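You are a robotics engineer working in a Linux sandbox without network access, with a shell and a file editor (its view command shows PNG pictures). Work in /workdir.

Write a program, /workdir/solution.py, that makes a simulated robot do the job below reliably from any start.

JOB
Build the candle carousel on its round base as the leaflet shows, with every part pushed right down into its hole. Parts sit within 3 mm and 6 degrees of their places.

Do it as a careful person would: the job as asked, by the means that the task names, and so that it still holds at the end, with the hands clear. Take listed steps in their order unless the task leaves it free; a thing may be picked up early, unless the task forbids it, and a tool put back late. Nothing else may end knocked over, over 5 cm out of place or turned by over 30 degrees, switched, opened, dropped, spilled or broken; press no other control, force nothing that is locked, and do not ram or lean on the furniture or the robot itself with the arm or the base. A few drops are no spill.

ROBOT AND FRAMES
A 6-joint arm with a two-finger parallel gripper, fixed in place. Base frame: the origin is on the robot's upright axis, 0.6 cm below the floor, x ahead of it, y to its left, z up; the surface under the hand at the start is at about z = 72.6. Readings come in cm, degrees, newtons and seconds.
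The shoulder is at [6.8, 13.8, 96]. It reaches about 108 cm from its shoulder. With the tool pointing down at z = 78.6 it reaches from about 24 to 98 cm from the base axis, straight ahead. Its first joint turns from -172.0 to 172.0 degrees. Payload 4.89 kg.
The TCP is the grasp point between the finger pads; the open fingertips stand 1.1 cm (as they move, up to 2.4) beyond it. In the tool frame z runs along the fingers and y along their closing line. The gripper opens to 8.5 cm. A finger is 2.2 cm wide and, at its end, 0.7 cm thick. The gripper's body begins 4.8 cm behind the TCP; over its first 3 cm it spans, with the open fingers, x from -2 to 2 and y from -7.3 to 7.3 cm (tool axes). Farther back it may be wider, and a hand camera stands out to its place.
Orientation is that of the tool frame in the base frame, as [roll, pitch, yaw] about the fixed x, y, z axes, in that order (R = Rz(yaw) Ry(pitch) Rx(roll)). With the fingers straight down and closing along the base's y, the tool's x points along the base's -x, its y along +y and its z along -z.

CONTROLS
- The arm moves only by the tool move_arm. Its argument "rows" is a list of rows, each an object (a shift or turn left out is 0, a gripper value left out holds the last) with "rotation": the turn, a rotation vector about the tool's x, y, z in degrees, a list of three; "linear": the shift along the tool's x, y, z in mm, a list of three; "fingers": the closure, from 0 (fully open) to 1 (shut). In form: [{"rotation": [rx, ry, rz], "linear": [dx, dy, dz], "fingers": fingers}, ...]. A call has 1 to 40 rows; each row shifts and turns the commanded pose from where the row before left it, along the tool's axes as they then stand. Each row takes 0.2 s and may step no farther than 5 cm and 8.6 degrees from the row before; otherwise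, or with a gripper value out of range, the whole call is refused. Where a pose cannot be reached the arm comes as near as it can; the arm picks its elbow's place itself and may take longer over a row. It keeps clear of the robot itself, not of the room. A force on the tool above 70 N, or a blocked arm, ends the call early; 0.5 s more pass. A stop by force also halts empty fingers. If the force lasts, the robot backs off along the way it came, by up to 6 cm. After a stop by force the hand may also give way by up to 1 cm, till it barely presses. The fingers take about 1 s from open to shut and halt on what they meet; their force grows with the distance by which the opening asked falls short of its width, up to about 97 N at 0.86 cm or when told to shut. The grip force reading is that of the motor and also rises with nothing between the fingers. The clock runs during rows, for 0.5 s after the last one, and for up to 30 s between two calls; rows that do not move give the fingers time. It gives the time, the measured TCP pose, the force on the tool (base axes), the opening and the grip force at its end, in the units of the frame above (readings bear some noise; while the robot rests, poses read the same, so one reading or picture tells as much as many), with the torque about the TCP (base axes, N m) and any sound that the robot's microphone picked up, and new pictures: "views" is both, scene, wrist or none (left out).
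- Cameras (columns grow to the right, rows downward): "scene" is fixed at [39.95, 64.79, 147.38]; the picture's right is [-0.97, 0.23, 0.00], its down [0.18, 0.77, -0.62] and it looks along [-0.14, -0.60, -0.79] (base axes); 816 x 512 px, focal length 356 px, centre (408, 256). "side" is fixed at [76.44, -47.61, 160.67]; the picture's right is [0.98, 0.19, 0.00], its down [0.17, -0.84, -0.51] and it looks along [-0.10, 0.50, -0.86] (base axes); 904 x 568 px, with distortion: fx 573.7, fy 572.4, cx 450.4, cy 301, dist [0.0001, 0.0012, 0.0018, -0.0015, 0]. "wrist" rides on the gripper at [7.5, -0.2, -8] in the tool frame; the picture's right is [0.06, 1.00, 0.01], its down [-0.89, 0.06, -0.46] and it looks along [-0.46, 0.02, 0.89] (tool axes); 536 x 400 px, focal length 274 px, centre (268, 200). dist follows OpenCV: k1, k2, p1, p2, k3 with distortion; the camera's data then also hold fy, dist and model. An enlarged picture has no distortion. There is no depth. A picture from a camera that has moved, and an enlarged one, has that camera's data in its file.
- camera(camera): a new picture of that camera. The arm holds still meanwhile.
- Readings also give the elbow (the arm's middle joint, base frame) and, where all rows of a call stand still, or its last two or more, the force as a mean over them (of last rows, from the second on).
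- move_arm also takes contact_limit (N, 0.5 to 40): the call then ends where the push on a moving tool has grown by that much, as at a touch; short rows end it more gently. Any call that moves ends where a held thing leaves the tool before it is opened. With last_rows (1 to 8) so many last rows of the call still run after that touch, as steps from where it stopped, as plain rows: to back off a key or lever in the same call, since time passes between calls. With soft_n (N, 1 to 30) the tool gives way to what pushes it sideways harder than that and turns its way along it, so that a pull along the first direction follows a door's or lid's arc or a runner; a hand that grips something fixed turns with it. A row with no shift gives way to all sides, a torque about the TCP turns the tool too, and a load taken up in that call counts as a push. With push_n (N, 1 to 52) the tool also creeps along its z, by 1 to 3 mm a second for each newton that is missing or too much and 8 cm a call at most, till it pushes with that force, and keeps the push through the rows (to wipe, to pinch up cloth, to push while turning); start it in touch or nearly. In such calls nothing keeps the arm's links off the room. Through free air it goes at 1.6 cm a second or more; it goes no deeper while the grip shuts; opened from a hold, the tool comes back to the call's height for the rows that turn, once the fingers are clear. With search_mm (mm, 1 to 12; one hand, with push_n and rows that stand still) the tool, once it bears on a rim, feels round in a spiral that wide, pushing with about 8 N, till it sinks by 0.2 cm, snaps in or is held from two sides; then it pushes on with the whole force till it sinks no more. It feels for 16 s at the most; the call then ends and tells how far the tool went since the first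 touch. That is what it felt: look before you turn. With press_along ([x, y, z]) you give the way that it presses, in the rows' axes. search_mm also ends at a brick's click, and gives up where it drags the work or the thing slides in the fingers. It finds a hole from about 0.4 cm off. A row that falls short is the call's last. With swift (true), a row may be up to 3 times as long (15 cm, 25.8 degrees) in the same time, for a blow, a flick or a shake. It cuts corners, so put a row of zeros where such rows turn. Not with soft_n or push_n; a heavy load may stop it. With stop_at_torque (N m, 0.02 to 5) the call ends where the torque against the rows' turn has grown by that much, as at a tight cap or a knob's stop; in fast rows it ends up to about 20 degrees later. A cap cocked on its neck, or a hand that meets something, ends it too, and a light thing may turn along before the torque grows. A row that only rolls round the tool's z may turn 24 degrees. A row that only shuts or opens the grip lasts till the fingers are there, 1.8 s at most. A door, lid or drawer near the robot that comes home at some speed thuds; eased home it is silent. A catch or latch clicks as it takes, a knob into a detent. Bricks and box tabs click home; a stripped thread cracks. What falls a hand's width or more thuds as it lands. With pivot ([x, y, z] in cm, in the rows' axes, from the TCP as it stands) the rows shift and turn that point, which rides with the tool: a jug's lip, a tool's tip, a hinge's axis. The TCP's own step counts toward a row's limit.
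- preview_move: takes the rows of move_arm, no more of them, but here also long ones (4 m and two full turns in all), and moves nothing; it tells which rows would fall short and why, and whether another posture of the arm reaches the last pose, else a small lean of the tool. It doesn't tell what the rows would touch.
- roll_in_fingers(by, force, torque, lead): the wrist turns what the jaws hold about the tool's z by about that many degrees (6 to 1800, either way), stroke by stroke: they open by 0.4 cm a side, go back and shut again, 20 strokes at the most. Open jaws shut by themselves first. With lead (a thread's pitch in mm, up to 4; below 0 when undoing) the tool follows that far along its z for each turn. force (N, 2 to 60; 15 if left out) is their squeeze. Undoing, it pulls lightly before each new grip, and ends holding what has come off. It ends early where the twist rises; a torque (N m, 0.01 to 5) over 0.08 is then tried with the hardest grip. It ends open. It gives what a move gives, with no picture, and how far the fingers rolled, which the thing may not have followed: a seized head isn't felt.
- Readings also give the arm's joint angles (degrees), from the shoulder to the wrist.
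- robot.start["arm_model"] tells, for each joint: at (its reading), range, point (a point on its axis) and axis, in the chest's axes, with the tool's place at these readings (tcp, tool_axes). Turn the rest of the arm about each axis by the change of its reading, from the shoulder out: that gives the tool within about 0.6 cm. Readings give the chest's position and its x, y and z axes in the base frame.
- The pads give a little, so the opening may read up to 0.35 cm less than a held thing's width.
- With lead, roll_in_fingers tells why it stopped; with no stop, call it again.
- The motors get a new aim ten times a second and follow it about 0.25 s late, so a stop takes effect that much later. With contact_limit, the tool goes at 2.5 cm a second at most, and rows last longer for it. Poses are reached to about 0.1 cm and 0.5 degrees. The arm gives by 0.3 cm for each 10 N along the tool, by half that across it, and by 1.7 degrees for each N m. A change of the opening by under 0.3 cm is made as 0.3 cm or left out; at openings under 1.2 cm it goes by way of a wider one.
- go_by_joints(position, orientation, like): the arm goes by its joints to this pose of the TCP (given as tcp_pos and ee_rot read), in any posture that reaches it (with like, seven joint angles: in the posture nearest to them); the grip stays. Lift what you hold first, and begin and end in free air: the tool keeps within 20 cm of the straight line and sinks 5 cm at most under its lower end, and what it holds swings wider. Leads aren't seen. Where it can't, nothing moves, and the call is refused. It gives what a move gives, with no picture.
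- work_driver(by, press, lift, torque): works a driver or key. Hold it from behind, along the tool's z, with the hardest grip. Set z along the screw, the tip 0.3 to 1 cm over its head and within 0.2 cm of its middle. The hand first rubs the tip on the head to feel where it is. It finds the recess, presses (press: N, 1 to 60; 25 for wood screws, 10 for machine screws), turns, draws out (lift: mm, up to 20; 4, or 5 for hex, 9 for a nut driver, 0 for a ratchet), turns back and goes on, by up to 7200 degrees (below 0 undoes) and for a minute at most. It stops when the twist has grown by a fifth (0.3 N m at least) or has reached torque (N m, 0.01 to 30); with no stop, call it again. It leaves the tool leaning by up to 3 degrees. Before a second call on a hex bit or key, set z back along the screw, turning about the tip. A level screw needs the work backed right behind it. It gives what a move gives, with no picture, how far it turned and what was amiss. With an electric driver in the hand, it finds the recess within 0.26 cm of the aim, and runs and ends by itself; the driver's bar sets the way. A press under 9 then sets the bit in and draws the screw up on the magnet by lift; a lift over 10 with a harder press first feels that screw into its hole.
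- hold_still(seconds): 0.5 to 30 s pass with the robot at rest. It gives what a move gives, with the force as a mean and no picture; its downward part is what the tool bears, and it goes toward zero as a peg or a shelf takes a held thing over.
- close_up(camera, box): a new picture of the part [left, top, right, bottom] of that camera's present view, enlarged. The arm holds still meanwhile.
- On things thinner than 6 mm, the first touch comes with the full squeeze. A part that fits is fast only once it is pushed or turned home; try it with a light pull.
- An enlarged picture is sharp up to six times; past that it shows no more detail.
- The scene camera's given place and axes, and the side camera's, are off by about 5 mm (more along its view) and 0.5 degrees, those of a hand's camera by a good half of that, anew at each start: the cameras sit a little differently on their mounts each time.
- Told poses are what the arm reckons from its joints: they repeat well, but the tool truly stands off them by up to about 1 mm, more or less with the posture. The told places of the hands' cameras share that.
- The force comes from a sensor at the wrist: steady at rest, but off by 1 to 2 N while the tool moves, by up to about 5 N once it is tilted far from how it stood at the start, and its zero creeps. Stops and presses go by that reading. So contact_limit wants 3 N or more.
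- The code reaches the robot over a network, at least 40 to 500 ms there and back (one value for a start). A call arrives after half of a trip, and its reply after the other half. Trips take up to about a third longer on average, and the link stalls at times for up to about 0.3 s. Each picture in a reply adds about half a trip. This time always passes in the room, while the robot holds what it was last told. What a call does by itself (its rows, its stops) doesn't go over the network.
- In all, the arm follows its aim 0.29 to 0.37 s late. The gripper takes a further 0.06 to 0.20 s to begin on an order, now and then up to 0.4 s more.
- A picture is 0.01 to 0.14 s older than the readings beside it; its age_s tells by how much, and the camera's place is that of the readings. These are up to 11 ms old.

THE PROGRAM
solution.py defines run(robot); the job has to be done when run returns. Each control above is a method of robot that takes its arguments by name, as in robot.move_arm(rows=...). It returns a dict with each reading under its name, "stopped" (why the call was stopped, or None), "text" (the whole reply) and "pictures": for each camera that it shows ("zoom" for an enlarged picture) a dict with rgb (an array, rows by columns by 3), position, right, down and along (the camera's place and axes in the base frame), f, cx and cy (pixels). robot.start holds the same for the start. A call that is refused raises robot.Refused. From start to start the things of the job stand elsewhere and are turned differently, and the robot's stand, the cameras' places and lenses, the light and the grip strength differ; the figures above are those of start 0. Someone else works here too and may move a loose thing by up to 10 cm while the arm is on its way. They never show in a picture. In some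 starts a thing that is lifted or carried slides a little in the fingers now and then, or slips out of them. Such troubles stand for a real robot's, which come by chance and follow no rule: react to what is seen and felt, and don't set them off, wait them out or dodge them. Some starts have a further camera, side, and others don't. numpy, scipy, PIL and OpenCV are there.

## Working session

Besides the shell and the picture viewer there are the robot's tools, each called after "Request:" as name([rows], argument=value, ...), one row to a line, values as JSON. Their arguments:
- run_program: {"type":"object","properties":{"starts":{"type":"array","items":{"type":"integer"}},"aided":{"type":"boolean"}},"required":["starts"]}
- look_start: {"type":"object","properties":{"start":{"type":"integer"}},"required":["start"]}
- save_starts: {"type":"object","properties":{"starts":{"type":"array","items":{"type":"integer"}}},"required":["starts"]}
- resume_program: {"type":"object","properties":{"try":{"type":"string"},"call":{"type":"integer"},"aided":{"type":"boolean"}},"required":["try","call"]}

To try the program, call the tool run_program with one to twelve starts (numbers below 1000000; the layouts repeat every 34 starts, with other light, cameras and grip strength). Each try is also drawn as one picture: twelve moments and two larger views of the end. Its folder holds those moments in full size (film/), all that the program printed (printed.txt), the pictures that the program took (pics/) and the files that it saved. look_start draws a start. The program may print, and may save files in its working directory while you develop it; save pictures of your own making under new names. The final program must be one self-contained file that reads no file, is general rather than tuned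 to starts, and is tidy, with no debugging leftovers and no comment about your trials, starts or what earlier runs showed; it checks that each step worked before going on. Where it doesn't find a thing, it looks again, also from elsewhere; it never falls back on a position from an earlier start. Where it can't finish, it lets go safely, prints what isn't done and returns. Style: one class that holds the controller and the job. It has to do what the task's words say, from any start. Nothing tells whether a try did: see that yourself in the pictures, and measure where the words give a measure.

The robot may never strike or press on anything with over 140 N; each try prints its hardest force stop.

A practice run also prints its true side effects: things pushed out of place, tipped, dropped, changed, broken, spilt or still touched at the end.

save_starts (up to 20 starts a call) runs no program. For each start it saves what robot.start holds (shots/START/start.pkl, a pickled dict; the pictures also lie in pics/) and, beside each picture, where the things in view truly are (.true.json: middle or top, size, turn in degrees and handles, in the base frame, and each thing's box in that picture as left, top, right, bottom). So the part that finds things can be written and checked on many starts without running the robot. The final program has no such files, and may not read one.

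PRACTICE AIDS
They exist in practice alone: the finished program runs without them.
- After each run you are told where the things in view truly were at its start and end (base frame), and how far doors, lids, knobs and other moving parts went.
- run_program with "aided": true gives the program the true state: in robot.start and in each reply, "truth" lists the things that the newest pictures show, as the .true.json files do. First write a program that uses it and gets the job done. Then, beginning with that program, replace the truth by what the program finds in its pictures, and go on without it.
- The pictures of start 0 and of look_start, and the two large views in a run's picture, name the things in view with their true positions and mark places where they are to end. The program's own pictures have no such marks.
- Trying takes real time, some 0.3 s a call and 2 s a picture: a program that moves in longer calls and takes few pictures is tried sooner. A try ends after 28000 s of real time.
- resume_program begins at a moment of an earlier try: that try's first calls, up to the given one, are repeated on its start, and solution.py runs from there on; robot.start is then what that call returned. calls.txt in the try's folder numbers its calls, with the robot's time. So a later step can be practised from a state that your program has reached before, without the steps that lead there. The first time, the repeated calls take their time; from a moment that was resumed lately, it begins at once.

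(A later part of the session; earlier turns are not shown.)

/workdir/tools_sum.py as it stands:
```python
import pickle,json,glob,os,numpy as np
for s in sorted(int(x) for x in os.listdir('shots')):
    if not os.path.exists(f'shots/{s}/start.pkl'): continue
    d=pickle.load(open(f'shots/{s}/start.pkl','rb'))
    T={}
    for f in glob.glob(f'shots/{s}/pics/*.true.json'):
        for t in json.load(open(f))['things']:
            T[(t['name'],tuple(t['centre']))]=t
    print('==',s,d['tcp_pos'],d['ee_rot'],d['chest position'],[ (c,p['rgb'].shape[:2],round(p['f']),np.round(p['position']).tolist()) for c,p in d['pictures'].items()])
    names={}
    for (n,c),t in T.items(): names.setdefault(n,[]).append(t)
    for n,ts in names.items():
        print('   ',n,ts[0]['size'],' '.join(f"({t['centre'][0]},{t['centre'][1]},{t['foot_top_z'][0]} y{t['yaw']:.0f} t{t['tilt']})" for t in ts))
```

```bash
cd /workdir; python3 tools_sum.py | grep == | cut -c1-260; python3 -c "
import cv2,numpy as np
ims=[cv2.resize(cv2.imread(f'shots/{s}/pics/000_wrist.png'),(536,400)) for s in range(12)]
cv2.imwrite('v/a.png',np.vstack([np.hstack(ims[i:i+3]) for i in range(0,12,3)]))
"
```

```text
== 0 [55.02, 10.74, 108.23] [-179.9, 0.0, 180.0] [0.01, -0.01, 96.0] [('scene', (512, 816), 356, [40.0, 65.0, 147.0]), ('wrist', (400, 536), 274, [48.0, 11.0, 116.0]), ('side', (568, 904), 574, [76.0, -48.0, 161.0])]
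== 1 [28.84, 34.44, 100.84] [180.0, 0.0, -179.9] [-0.02, -0.01, 95.99] [('scene', (512, 816), 381, [22.0, -50.0, 147.0]), ('wrist', (400, 536), 242, [21.0, 34.0, 109.0]), ('side', (568, 904), 583, [65.0, -62.0, 140.0])]
== 2 [39.71, 47.2, 102.39] [-180.0, 0.0, -180.0] [-0.0, -0.0, 96.01] [('scene', (512, 816), 353, [22.0, -65.0, 131.0]), ('wrist', (400, 536), 252, [32.0, 48.0, 111.0]), ('side', (568, 904), 750, [110.0, -99.0, 190.0])]
== 3 [60.42, 17.26, 98.89] [-180.0, 0.0, -180.0] [0.01, -0.0, 96.0] [('scene', (512, 816), 307, [5.0, 50.0, 131.0]), ('wrist', (400, 536), 251, [53.0, 18.0, 107.0]), ('side', (568, 904), 567, [8.0, 52.0, 154.0])]
== 4 [52.67, 19.16, 106.56] [-180.0, 0.0, 180.0] [0.02, -0.0, 95.98] [('scene', (512, 816), 274, [5.0, 50.0, 130.0]), ('wrist', (400, 536), 238, [45.0, 19.0, 115.0]), ('side', (568, 904), 538, [-0.0, 58.0, 166.0])]
== 5 [54.55, 13.06, 106.33] [-179.9, 0.1, -179.9] [0.0, 0.01, 96.0] [('scene', (512, 816), 340, [40.0, 50.0, 148.0]), ('wrist', (400, 536), 246, [47.0, 13.0, 114.0]), ('side', (568, 904), 555, [1.0, 53.0, 157.0])]
== 6 [53.04, 18.07, 108.35] [179.9, 0.0, 179.8] [0.0, -0.01, 95.98] [('scene', (512, 816), 383, [40.0, 50.0, 131.0]), ('wrist', (400, 536), 282, [45.0, 18.0, 117.0]), ('side', (568, 904), 591, [91.0, -50.0, 155.0])]
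== 7 [18.91, 43.73, 96.72] [-180.0, 0.0, -179.9] [0.01, 0.0, 95.99] [('scene', (512, 816), 415, [22.0, -50.0, 131.0]), ('wrist', (400, 536), 253, [11.0, 43.0, 105.0]), ('side', (568, 904), 599, [71.0, -45.0, 139.0])]
== 8 [54.3, 25.11, 105.59] [180.0, 0.0, 179.9] [-0.0, -0.02, 96.02] [('scene', (512, 816), 310, [5.0, 65.0, 130.0]), ('wrist', (400, 536), 260, [46.0, 25.0, 114.0]), ('side', (568, 904), 646, [-34.0, 55.0, 134.0])]
== 9 [57.34, 14.45, 105.31] [-180.0, -0.1, 179.9] [0.0, 0.0, 96.0] [('scene', (512, 816), 301, [40.0, 65.0, 130.0]), ('wrist', (400, 536), 275, [49.0, 14.0, 113.0]), ('side', (568, 904), 587, [96.0, -29.0, 140.0])]
== 10 [30.82, 50.83, 99.42] [-180.0, 0.0, -180.0] [-0.01, -0.02, 96.01] [('scene', (512, 816), 370, [5.0, -50.0, 146.0]), ('wrist', (400, 536), 239, [23.0, 51.0, 108.0]), ('side', (568, 904), 612, [77.0, -28.0, 163.0])]
== 11 [29.93, 46.34, 102.86] [180.0, 0.0, -180.0] [0.0, 0.01, 96.0] [('scene', (512, 816), 274, [40.0, 65.0, 131.0]), ('wrist', (400, 536), 266, [22.0, 47.0, 111.0]), ('side', (568, 904), 584, [62.0, -37.0, 156.0])]
== 12 [52.84, 18.71, 105.19] [-180.0, 0.0, -179.9] [0.01, -0.02, 96.01] [('scene', (512, 816), 306, [5.0, -65.0, 147.0]), ('wrist', (400, 536), 264, [45.0, 19.0, 113.0]), ('side', (568, 904), 757, [81.0, -68.0, 184.0])]
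== 13 [52.44, -7.03, 100.31] [-180.0, 0.1, 180.0] [0.01, -0.01, 95.99] [('scene', (512, 816), 280, [22.0, 50.0, 147.0]), ('wrist', (400, 536), 292, [44.0, -6.0, 108.0]), ('side', (568, 904), 556, [-15.0, 35.0, 160.0])]
== 14 [56.02, -0.28, 106.27] [-180.0, -0.1, 179.9] [-0.0, -0.0, 95.99] [('scene', (512, 816), 274, [40.0, 50.0, 147.0]), ('wrist', (400, 536), 248, [48.0, -1.0, 115.0]), ('side', (568, 904), 609, [19.0, 30.0, 159.0])]
== 15 [54.3, 13.6, 98.74] [-180.0, 0.0, 180.0] [0.0, -0.0, 96.0] [('scene', (512, 816), 407, [22.0, 65.0, 147.0]), ('wrist', (400, 536), 279, [46.0, 14.0, 107.0]), ('side', (568, 904), 573, [-5.0, 68.0, 145.0])]
== 17 [55.31, -5.93, 100.36] [180.0, 0.0, -180.0] [-0.01, 0.01, 96.0] [('scene', (512, 816), 411, [22.0, 50.0, 131.0]), ('wrist', (400, 536), 250, [47.0, -5.0, 108.0]), ('side', (568, 904), 772, [-36.0, 63.0, 154.0])]
== 18 [48.64, -13.52, 103.27] [-180.0, 0.0, 180.0] [-0.0, 0.01, 96.01] [('scene', (512, 816), 318, [5.0, 65.0, 148.0]), ('wrist', (400, 536), 294, [41.0, -14.0, 112.0]), ('side', (568, 904), 602, [-18.0, 52.0, 138.0])]
== 19 [44.78, 32.72, 104.64] [-180.0, 0.0, -179.9] [0.02, 0.0, 96.0] [('scene', (512, 816), 274, [40.0, 65.0, 130.0]), ('wrist', (400, 536), 289, [37.0, 33.0, 113.0]), ('side', (568, 904), 636, [45.0, -46.0, 157.0])]
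== 20 [34.2, 32.91, 105.08] [-180.0, 0.0, -180.0] [0.02, 0.01, 96.01] [('scene', (512, 816), 294, [40.0, -50.0, 147.0]), ('wrist', (400, 536), 246, [26.0, 33.0, 114.0]), ('side', (568, 904), 565, [71.0, -48.0, 150.0])]
== 21 [61.9, 3.63, 106.87] [180.0, 0.0, 180.0] [-0.01, 0.01, 95.99] [('scene', (512, 816), 323, [22.0, 50.0, 131.0]), ('wrist', (400, 536), 269, [54.0, 3.0, 115.0]), ('side', (568, 904), 689, [-8.0, 48.0, 137.0])]
== 22 [55.92, 3.94, 105.81] [-180.0, -0.1, 180.0] [0.03, 0.01, 96.01] [('scene', (512, 816), 277, [40.0, 65.0, 131.0]), ('wrist', (400, 536), 249, [48.0, 4.0, 114.0]), ('side', (568, 904), 772, [-47.0, 57.0, 151.0])]
== 23 [29.31, 57.55, 101.66] [180.0, 0.0, -180.0] [-0.01, 0.0, 96.0] [('scene', (512, 816), 352, [5.0, -65.0, 146.0]), ('wrist', (400, 536), 240, [22.0, 58.0, 110.0]), ('side', (568, 904), 572, [105.0, -8.0, 141.0])]
== 24 [55.09, 20.27, 105.79] [-180.0, 0.0, -180.0] [0.0, 0.0, 96.0] [('scene', (512, 816), 274, [22.0, 65.0, 131.0]), ('wrist', (400, 536), 259, [47.0, 20.0, 114.0]), ('side', (568, 904), 533, [-20.0, 31.0, 145.0])]
== 25 [52.4, 19.86, 104.49] [180.0, 0.1, 179.9] [-0.0, 0.0, 96.0] [('scene', (512, 816), 372, [40.0, 50.0, 147.0]), ('wrist', (400, 536), 259, [44.0, 20.0, 113.0]), ('side', (568, 904), 544, [10.0, 59.0, 163.0])]
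== 26 [40.68, 45.34, 96.99] [180.0, 0.0, -180.0] [-0.02, -0.02, 95.99] [('scene', (512, 816), 285, [22.0, -50.0, 147.0]), ('wrist', (400, 536), 249, [32.0, 45.0, 106.0]), ('side', (568, 904), 575, [88.0, -53.0, 142.0])]
== 27 [32.68, 32.65, 108.34] [180.0, 0.0, 179.9] [-0.01, -0.02, 95.99] [('scene', (512, 816), 333, [40.0, 65.0, 148.0]), ('wrist', (400, 536), 293, [24.0, 33.0, 117.0]), ('side', (568, 904), 735, [54.0, -85.0, 160.0])]
== 28 [32.34, 28.55, 101.61] [-179.9, 0.0, 179.9] [0.01, -0.0, 96.01] [('scene', (512, 816), 391, [5.0, -50.0, 132.0]), ('wrist', (400, 536), 256, [25.0, 29.0, 110.0]), ('side', (568, 904), 586, [57.0, -42.0, 151.0])]
== 29 [46.29, -17.52, 106.78] [-179.9, -0.1, -179.9] [0.01, -0.02, 96.01] [('scene', (512, 816), 311, [22.0, 50.0, 147.0]), ('wrist', (400, 536), 243, [39.0, -18.0, 115.0]), ('side', (568, 904), 599, [-13.0, 51.0, 136.0])]
== 30 [60.08, -10.28, 100.14] [179.9, 0.0, -180.0] [-0.01, -0.02, 96.0] [('scene', (512, 816), 289, [22.0, 65.0, 147.0]), ('wrist', (400, 536), 296, [52.0, -11.0, 108.0]), ('side', (568, 904), 553, [7.0, 38.0, 165.0])]
== 31 [53.53, 16.7, 107.11] [179.9, 0.1, -179.9] [-0.01, 0.01, 96.01] [('scene', (512, 816), 274, [5.0, 50.0, 146.0]), ('wrist', (400, 536), 302, [45.0, 17.0, 115.0]), ('side', (568, 904), 568, [-12.0, 56.0, 147.0])]
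== 32 [49.15, 30.62, 107.82] [180.0, 0.1, 180.0] [0.01, -0.0, 96.0] [('scene', (512, 816), 408, [5.0, -65.0, 148.0]), ('wrist', (400, 536), 240, [41.0, 31.0, 116.0]), ('side', (568, 904), 603, [65.0, -36.0, 156.0])]
== 33 [24.93, 55.95, 99.42] [-180.0, 0.0, -180.0] [-0.0, 0.01, 96.01] [('scene', (512, 816), 274, [40.0, 50.0, 147.0]), ('wrist', (400, 536), 241, [16.0, 56.0, 108.0]), ('side', (568, 904), 593, [91.0, -31.0, 136.0])]
== 34 [54.76, 19.62, 98.86] [180.0, 0.0, -180.0] [-0.01, 0.0, 96.0] [('scene', (512, 816), 420, [5.0, -65.0, 147.0]), ('wrist', (400, 536), 250, [47.0, 19.0, 107.0]), ('side', (568, 904), 582, [67.0, -71.0, 136.0])]
== 35 [53.24, -34.77, 105.18] [-180.0, 0.0, -180.0] [0.01, -0.01, 96.0] [('scene', (512, 816), 361, [40.0, 65.0, 147.0]), ('wrist', (400, 536), 278, [45.0, -35.0, 113.0]), ('side', (568, 904), 764, [-64.0, 64.0, 186.0])]
== 36 [26.77, 53.91, 107.64] [180.0, 0.1, -180.0] [-0.0, 0.0, 96.0] [('scene', (512, 816), 312, [5.0, -50.0, 147.0]), ('wrist', (400, 536), 301, [19.0, 53.0, 116.0]), ('side', (568, 904), 536, [77.0, -40.0, 146.0])]
== 50 [44.9, 2.17, 99.11] [-180.0, 0.0, -179.9] [-0.0, -0.01, 95.99] [('scene', (512, 816), 395, [5.0, 50.0, 146.0]), ('wrist', (400, 536), 266, [37.0, 2.0, 107.0]), ('side', (568, 904), 629, [76.0, -47.0, 136.0])]
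```

View /workdir/v/a.png

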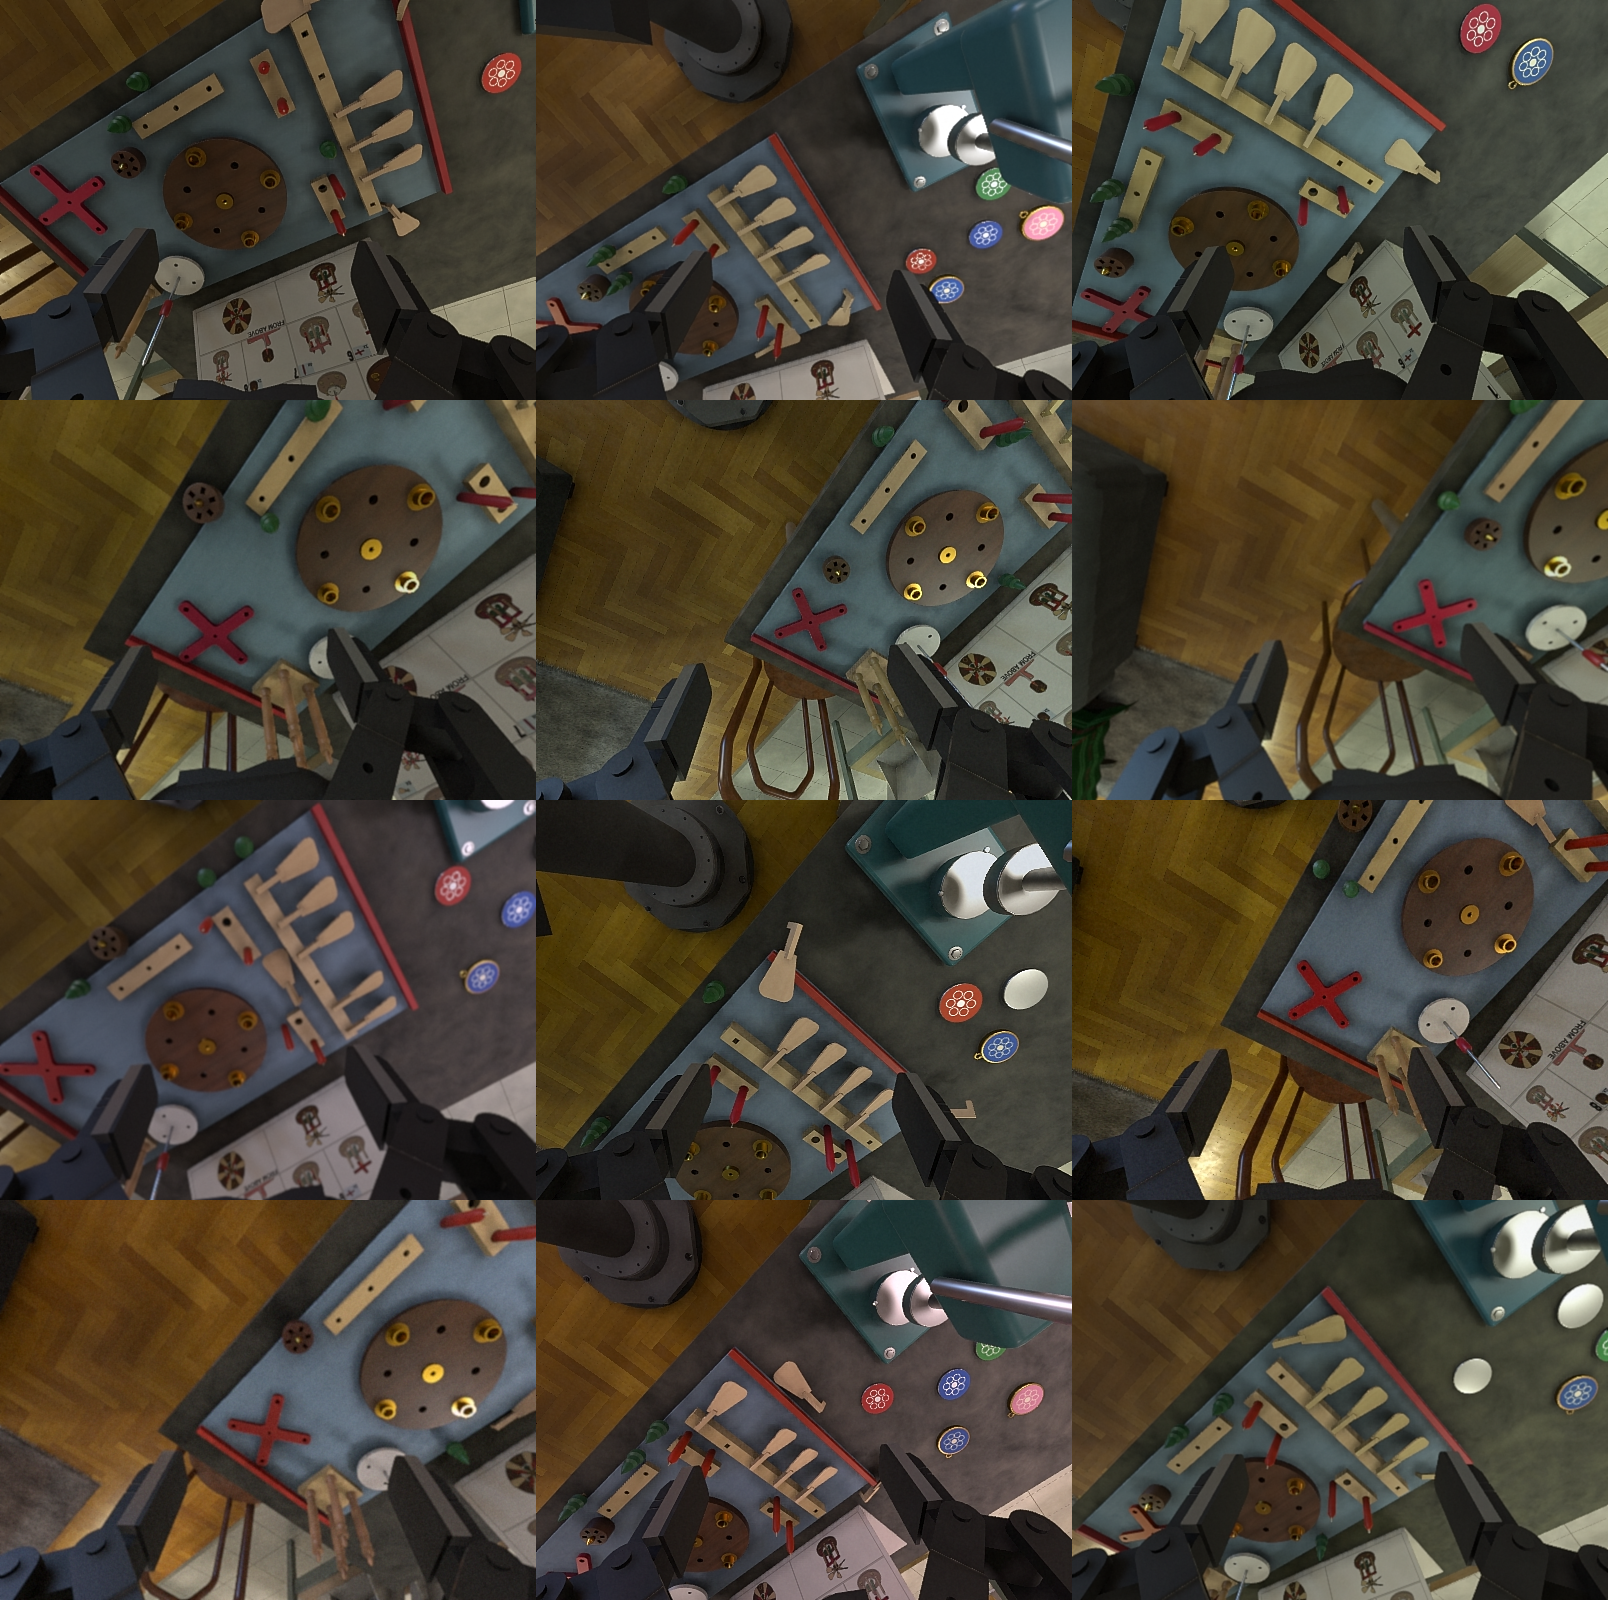

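```bash
cd /workdir; cat > lib0.py <<'E'
import numpy as np, cv2, pickle, json
from scipy.spatial.transform import Rotation as Rot
def Rof(e): return Rot.from_euler('xyz',e,degrees=True).as_matrix()
def down(yaw,tilt=0):
    # tool x points along heading yaw (deg); tilt about tool y
    c,s=np.cos(np.radians(yaw)),np.sin(np.radians(yaw))
    R=np.array([[c,s,0],[s,-c,0],[0,0,-1.]])
    return R@Rot.from_euler('y',tilt,degrees=True).as_matrix()
class A:
    def __init__(s,robot):
        s.r=robot; s.last=robot.start
        s.p=np.array(s.last['tcp_pos'],float); s.R=Rof(s.last['ee_rot']); s.n=0
    def rows(s,p,R,step=4.0,ang=8.0):
        rv=Rot.from_matrix(s.R.T@R).as_rotvec()
        n=max(1,int(np.ceil(max(np.linalg.norm(p-s.p)/step,np.degrees(np.linalg.norm(rv))/ang))))
        out=[];Rc=s.R.copy();d=(p-s.p)/n
        for i in range(n):
            out.append({'linear':(Rc.T@d*10).tolist(),'rotation':np.degrees(rv/n).tolist()})
            Rc=Rc@Rot.from_rotvec(rv/n).as_matrix()
        return out
    def go(s,p,R=None,step=4.0,ang=8.0,**k):
        p=np.array(p,float); R=s.R if R is None else R
        rows=s.rows(p,R,step,ang)
        for i in range(0,len(rows),40):
            s.last=s.r.move_arm(rows=rows[i:i+40],**k)
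        s.p,s.R=p,R
        if s.last['stopped']:
            s.p=np.array(s.last['tcp_pos'],float); s.R=Rof(s.last['ee_rot'])
        print('go',np.round(p,2),s.last['tcp_pos'],s.last['ee_rot'],s.last['ft_force'],s.last['stopped'],s.last['clock'])
        return s.last
    def grip(s,f):
        s.last=s.r.move_arm(rows=[{'fingers':f}])
        print('grip',f,s.last['finger_gap'],s.last['grip_force'],s.last['ft_force'],s.last['tcp_pos'],s.last['clock'])
        return s.last
def proj(c,P):
    d=np.array(P,float)-c['position']
    return np.stack([c['cx']+c['f']*(d@c['right'])/(d@c['along']),c['cy']+c['f']*(d@c['down'])/(d@c['along'])],-1)
E
cat lib0.py > solution.py; cat >> solution.py <<'E'
def run(robot):
    a=A(robot)
    print(robot.start.get('truth'))
    r=robot.close_up(camera='side',box=[510,50,810,350]); print(r['text']); z=r['pictures']['zoom']; print({k:(v if k!='rgb' else v.shape) for k,v in z.items()})
    # face the leaflet
    r=a.go([62,6,100],down(30+180,-10),views='wrist'); print(r['text'])
    r=a.go([62,6,104],down(30+180,-28),views='wrist'); print(r['text'])
    for b in ([100,0,436,250],[100,0,268,125],[268,0,436,125],[100,110,268,235],[268,110,436,235]):
        r=robot.close_up(camera='wrist',box=b); z=r['pictures']['zoom']; print({k:(v if k!='rgb' else v.shape) for k,v in z.items()})
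    print(r['text'])
E
```

```text
(no output)
```

Request:
run_program(starts=[0], aided=true)

```text
start 0: the program ran to its end; ended at 4 s after 8 calls; force stops 0; side effects: none; picture: runs/004_start0/film.png
truly, at the start (base frame, cm): carousel turntable middle [87.0, -4.5, 83.5], turned -84.0 degrees; small turned tree middle [57.7, -10.7, 76.4], turned -114.0 degrees; small turned tree middle [51.7, -7.5, 75.5], turned -85.0 degrees; small turned tree middle [59.4, 20.5, 76.4], turned 138.0 degrees; turned pillar middle [87.1, -14.4, 81.5], turned -59.0 degrees; turned pillar middle [92.3, -11.3, 81.5], turned 90.0 degrees; turned pillar middle [89.9, -19.0, 81.5], turned -59.0 degrees; turned pillar middle [95.1, -15.8, 81.5], turned 125.0 degrees; carousel cross middle [72.3, -22.8, 73.9], turned 36.0 degrees; thin candle middle [48.7, 10.1, 77.3], turned 103.0 degrees; thin candle middle [53.2, 12.9, 77.3], turned -16.0 degrees; thin candle middle [64.7, 22.5, 77.3], turned 4.0 degrees; thin candle middle [70.9, 23.7, 77.3], turned 76.0 degrees; vane hub middle [63.9, -10.9, 75.5], turned 132.0 degrees; wooden vane middle [41.2, 14.1, 74.2], turned -69.0 degrees; wooden vane middle [37.4, 27.9, 74.5], turned 159.0 degrees
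truly, at the end (base frame, cm): carousel turntable middle [87.0, -4.5, 83.5], turned -84.0 degrees; small turned tree middle [57.7, -10.7, 76.4], turned -114.0 degrees; small turned tree middle [51.7, -7.5, 75.5], turned -85.0 degrees; small turned tree middle [59.4, 20.5, 76.4], turned 138.0 degrees; turned pillar middle [87.1, -14.4, 81.5], turned -59.0 degrees; turned pillar middle [92.3, -11.3, 81.5], turned 90.0 degrees; turned pillar middle [89.9, -19.0, 81.5], turned -59.0 degrees; turned pillar middle [95.1, -15.8, 81.5], turned 125.0 degrees; carousel cross middle [72.3, -22.8, 73.9], turned 36.0 degrees; thin candle middle [48.7, 10.1, 77.3], turned 103.0 degrees; thin candle middle [53.2, 12.9, 77.3], turned -16.0 degrees; thin candle middle [64.7, 22.5, 77.3], turned 4.0 degrees; thin candle middle [70.9, 23.7, 77.3], turned 76.0 degrees; vane hub middle [63.9, -10.9, 75.5], turned 132.0 degrees; wooden vane middle [41.2, 14.1, 74.2], turned -69.0 degrees; wooden vane middle [37.4, 27.9, 74.5], turned 159.0 degrees
array([0.9811, 0.1933, 0.    ]), 'down': array([ 0.1661, -0.8433, -0.5112]), 'along': array([-0.0988,  0.5015, -0.8595]), 'f': 1083.8, 'cx': 54.4, 'cy': 477.8, 'age_s': 0.037, 'rgb': (571, 904, 3)}
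go [ 62.   6. 100.] [62.01, 6.01, 99.98] [-180.0, 9.7, -149.9] [-0.5, -0.9, -0.7] None 1.7
clock: 1.7
tcp_pos: [62.01, 6.01, 99.98]
ee_rot: [-180.0, 9.7, -149.9]
ft_force: [-0.5, -0.9, -0.7]
moment: [0.12, -0.05, 0.04]
finger_gap: 8.52
grip_force: 0.0
joint angles: [-10.4, 6.8, 0.0, 106.8, 121.0, 83.7, -40.1]
elbow: [10.99, -0.2, 138.22]
joints allow a turn about the tool's z of: [210.0, -130.0]
chest position: [0.01, -0.02, 96.0]
chest axes: [[1.0, 0.0, 0.0], [0.0, 1.0, 0.0], [0.0, 0.0, 1.0]]
go [ 62.   6. 104.] [62.01, 6.03, 104.01] [179.8, 28.1, -150.2] [-0.3, 0.1, -2.2] None 3.0
clock: 3.0
tcp_pos: [62.01, 6.03, 104.01]
ee_rot: [179.8, 28.1, -150.2]
ft_force: [-0.3, 0.1, -2.2]
moment: [0.08, -0.1, 0.01]
finger_gap: 8.52
grip_force: 0.1
joint angles: [-16.5, -1.0, 0.0, 116.0, 135.1, 69.9, -42.8]
elbow: [5.49, 0.89, 138.5]
joints allow a turn about the tool's z of: [210.0, -130.0]
chest position: [0.01, -0.01, 96.0]
chest axes: [[1.0, 0.0, 0.0], [0.0, 1.0, 0.0], [0.0, 0.0, 1.0]]
{'position': array([ 53.1 ,   0.74, 107.52]), 'right': array([-0.5385,  0.842 , -0.0336]), 'down': array([0.4611, 0.3279, 0.8245]), 'along': array([ 0.7052,  0.4286, -0.5648]), 'f': 436.5, 'cx': 268.0, 'cy': 319.0, 'age_s': 0.021, 'rgb': (400, 536, 3)}
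{'position': array([ 53.09,   0.74, 107.52]), 'right': array([-0.5385,  0.8419, -0.0335]), 'down': array([0.4613, 0.3279, 0.8244]), 'along': array([ 0.7051,  0.4286, -0.565 ]), 'f': 873.1, 'cx': 536.0, 'cy': 638.1, 'age_s': 0.038, 'rgb': (400, 536, 3)}
{'position': array([ 53.1 ,   0.74, 107.52]), 'right': array([-0.5385,  0.8419, -0.0335]), 'down': array([0.4615, 0.328 , 0.8243]), 'along': array([ 0.705 ,  0.4285, -0.5652]), 'f': 873.1, 'cx': 0.0, 'cy': 638.1, 'age_s': 0.044, 'rgb': (400, 536, 3)}
{'position': array([ 53.1 ,   0.74, 107.52]), 'right': array([-0.5386,  0.8419, -0.0335]), 'down': array([0.4616, 0.3281, 0.8242]), 'along': array([ 0.7049,  0.4285, -0.5653]), 'f': 873.1, 'cx': 536.0, 'cy': 287.7, 'age_s': 0.027, 'rgb': (400, 536, 3)}
{'position': array([ 53.1 ,   0.74, 107.52]), 'right': array([-0.5386,  0.8419, -0.0336]), 'down': array([0.4616, 0.3282, 0.8241]), 'along': array([ 0.7048,  0.4285, -0.5654]), 'f': 873.1, 'cx': 0.0, 'cy': 287.7, 'age_s': 0.02, 'rgb': (400, 536, 3)}
3.19 times; it has an f, cx and cy of its own
```

```bash
cd /workdir; ls -R runs/004_start0; cat runs/004_start0/calls.txt; cd runs/004_start0/pics; python3 -c "
import cv2,glob,numpy as np
fs=sorted(glob.glob('*.png')); print(fs)
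"
```

```text
runs/004_start0:
calls.txt
film
film.png
pics
printed.txt
solution.py

runs/004_start0/film:
00_0s.png
01_0s.png
02_0s.png
03_0s.png
04_0s.png
05_0s.png
06_4s.png
07_4s.png
08_4s.png
09_4s.png
10_4s.png
11_4s.png

runs/004_start0/pics:
000_scene.json
000_scene.png
000_side.json
000_side.png
000_wrist.json
000_wrist.png
001_zoom.json
001_zoom.png
002_wrist.json
002_wrist.png
003_wrist.json
003_wrist.png
004_zoom.json
004_zoom.png
005_zoom.json
005_zoom.png
006_zoom.json
006_zoom.png
007_zoom.json
007_zoom.png
008_zoom.json
008_zoom.png
1 0.1 s close_up
2 1.7 s move_arm
3 3.0 s move_arm
4 3.2 s close_up
5 3.4 s close_up
6 3.5 s close_up
7 3.6 s close_up
8 3.8 s close_up
['000_scene.png', '000_side.png', '000_wrist.png', '001_zoom.png', '002_wrist.png', '003_wrist.png', '004_zoom.png', '005_zoom.png', '006_zoom.png', '007_zoom.png', '008_zoom.png']
```

View /workdir/runs/004_start0/pics/001_zoom.png

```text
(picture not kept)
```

```bash
cd /workdir; cat > mont.py <<'E'
import sys,cv2,numpy as np
# usage: mont.py out cols [--rot] files...
out=sys.argv[1]; cols=int(sys.argv[2]); fs=sys.argv[3:]
rot='--rot' in fs; g='--g' in fs; fs=[f for f in fs if not f.startswith('--')]
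ims=[cv2.imread(f) for f in fs]
h,w=ims[0].shape[:2]
ims=[cv2.resize(i,(w,h)) for i in ims]
if rot: ims=[i[::-1,::-1].copy() for i in ims]
if g: ims=[(255*(i/255.)**0.65).astype(np.uint8) for i in ims]
for i,f in zip(ims,fs): cv2.putText(i,f.split('/')[-1][:-4],(3,14),0,0.45,(0,255,255),1)
while len(ims)%cols: ims.append(np.zeros_like(ims[0]))
cv2.imwrite(out,np.vstack([np.hstack(ims[i:i+cols]) for i in range(0,len(ims),cols)]))
E
python3 mont.py v/a.png 3 runs/004_start0/pics/00[2-4]*.png
```

```text
(no output)
```

View /workdir/v/a.png

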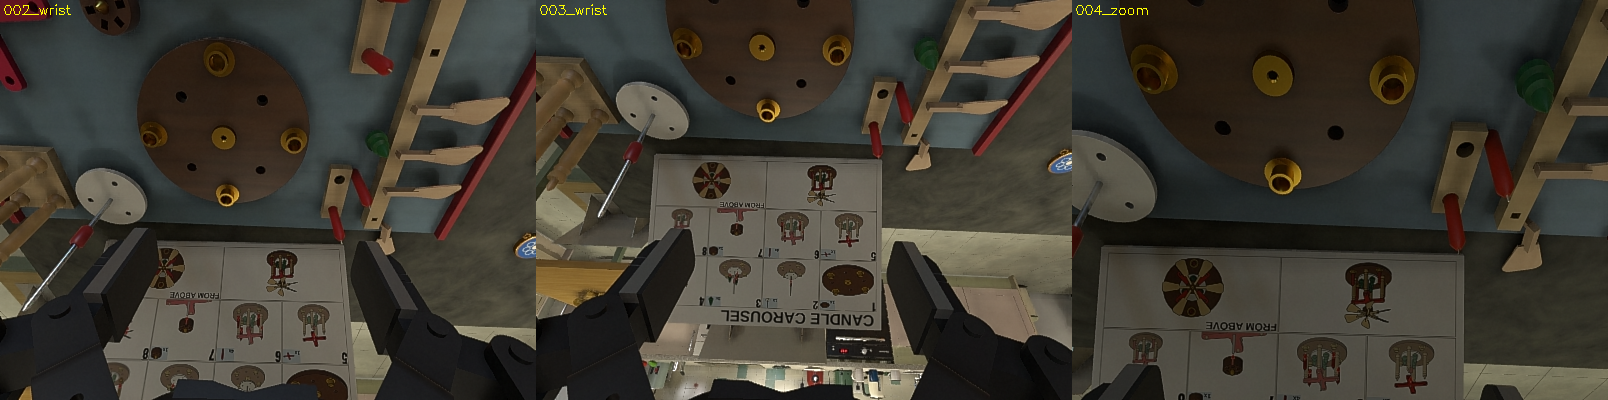

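```bash
cd /workdir; cat >> lib0.py <<'E'
def zoom(robot,cam,P,size,camera='wrist'):
    u=proj(cam,P); d=(np.array(P,float)-cam['position'])@cam['along']
    H,W=cam['rgb'].shape[:2]
    h=min(H,max(size*cam['f']/d,H/6)); w=h*W/H
    l=np.clip(u[0]-w/2,0,W-w); t=np.clip(u[1]-h/2,0,H-h)
    return robot.close_up(camera=camera,box=[float(l),float(t),float(l+w),float(t+h)])['pictures']['zoom']
E
cat lib0.py > solution.py; cat >> solution.py <<'E'
def run(robot):
    a=A(robot)
    r=a.go([62,6,104],down(30+180,-28),views='wrist')
    for (x,y) in [(312,280),(254,275),(198,275),(145,272),(312,232),(257,230),(203,228),(150,226),(287,185),(176,183)]:
        robot.close_up(camera='wrist',box=[x-44,y-33,x+44,y+33])
    c=r['pictures']['wrist']
    zoom(robot,c,[87,-4.5,83],24)
    zoom(robot,c,[87,-4.5,76],11)
    zoom(robot,c,[87,-4.5,89],11)
    zoom(robot,c,[59.4,20.5,76.4],8)
    zoom(robot,c,[67,23,77],12)
    s=robot.start['pictures']['side']
    zoom(robot,s,[41.2,14.1,74.2],12,'side')
    zoom(robot,s,[55,28,76],16,'side')
    zoom(robot,s,[60,-10,75],12,'side')
    zoom(robot,s,[91,-14,82],22,'side')
E
```

```text
(no output)
```

Request:
run_program(starts=[0], aided=true)

```text
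start 0: the program ran to its end; ended at 5 s after 20 calls; force stops 0; side effects: none; picture: runs/005_start0/film.png
truly, at the start (base frame, cm): carousel turntable middle [87.0, -4.5, 83.5], turned -84.0 degrees; small turned tree middle [57.7, -10.7, 76.4], turned -114.0 degrees; small turned tree middle [51.7, -7.5, 75.5], turned -85.0 degrees; small turned tree middle [59.4, 20.5, 76.4], turned 138.0 degrees; turned pillar middle [87.1, -14.4, 81.5], turned -59.0 degrees; turned pillar middle [92.3, -11.3, 81.5], turned 90.0 degrees; turned pillar middle [89.9, -19.0, 81.5], turned -59.0 degrees; turned pillar middle [95.1, -15.8, 81.5], turned 125.0 degrees; carousel cross middle [72.3, -22.8, 73.9], turned 36.0 degrees; thin candle middle [48.7, 10.1, 77.3], turned 103.0 degrees; thin candle middle [53.2, 12.9, 77.3], turned -16.0 degrees; thin candle middle [64.7, 22.5, 77.3], turned 4.0 degrees; thin candle middle [70.9, 23.7, 77.3], turned 76.0 degrees; vane hub middle [63.9, -10.9, 75.5], turned 132.0 degrees; wooden vane middle [41.2, 14.1, 74.2], turned -69.0 degrees; wooden vane middle [37.4, 27.9, 74.5], turned 159.0 degrees
truly, at the end (base frame, cm): carousel turntable middle [87.0, -4.5, 83.5], turned -84.0 degrees; small turned tree middle [57.7, -10.7, 76.4], turned -114.0 degrees; small turned tree middle [51.7, -7.5, 75.5], turned -85.0 degrees; small turned tree middle [59.4, 20.5, 76.4], turned 138.0 degrees; turned pillar middle [87.1, -14.4, 81.5], turned -59.0 degrees; turned pillar middle [92.3, -11.3, 81.5], turned 90.0 degrees; turned pillar middle [89.9, -19.0, 81.5], turned -59.0 degrees; turned pillar middle [95.1, -15.8, 81.5], turned 125.0 degrees; carousel cross middle [72.3, -22.8, 73.9], turned 36.0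 degrees; thin candle middle [48.7, 10.1, 77.3], turned 103.0 degrees; thin candle middle [53.2, 12.9, 77.3], turned -16.0 degrees; thin candle middle [64.7, 22.5, 77.3], turned 4.0 degrees; thin candle middle [70.9, 23.7, 77.3], turned 76.0 degrees; vane hub middle [63.9, -10.9, 75.5], turned 132.0 degrees; wooden vane middle [41.2, 14.1, 74.2], turned -69.0 degrees; wooden vane middle [37.4, 27.9, 74.5], turned 159.0 degrees
go [ 62.   6. 104.] [62.0, 6.01, 103.99] [179.8, 28.1, -149.8] [0.3, -0.5, -1.4] None 1.9
```

```bash
cd /workdir; python3 mont.py v/a.png 3 --rot --g runs/005_start0/pics/00[2-9]*.png runs/005_start0/pics/01[01]*.png;  python3 mont.py v/b.png 3 --rot --g runs/005_start0/pics/01[2-6]*.png; python3 mont.py v/c.png 2 --g runs/005_start0/pics/01[7-9]*.png runs/005_start0/pics/020*.png
```

```text
(no output)
```

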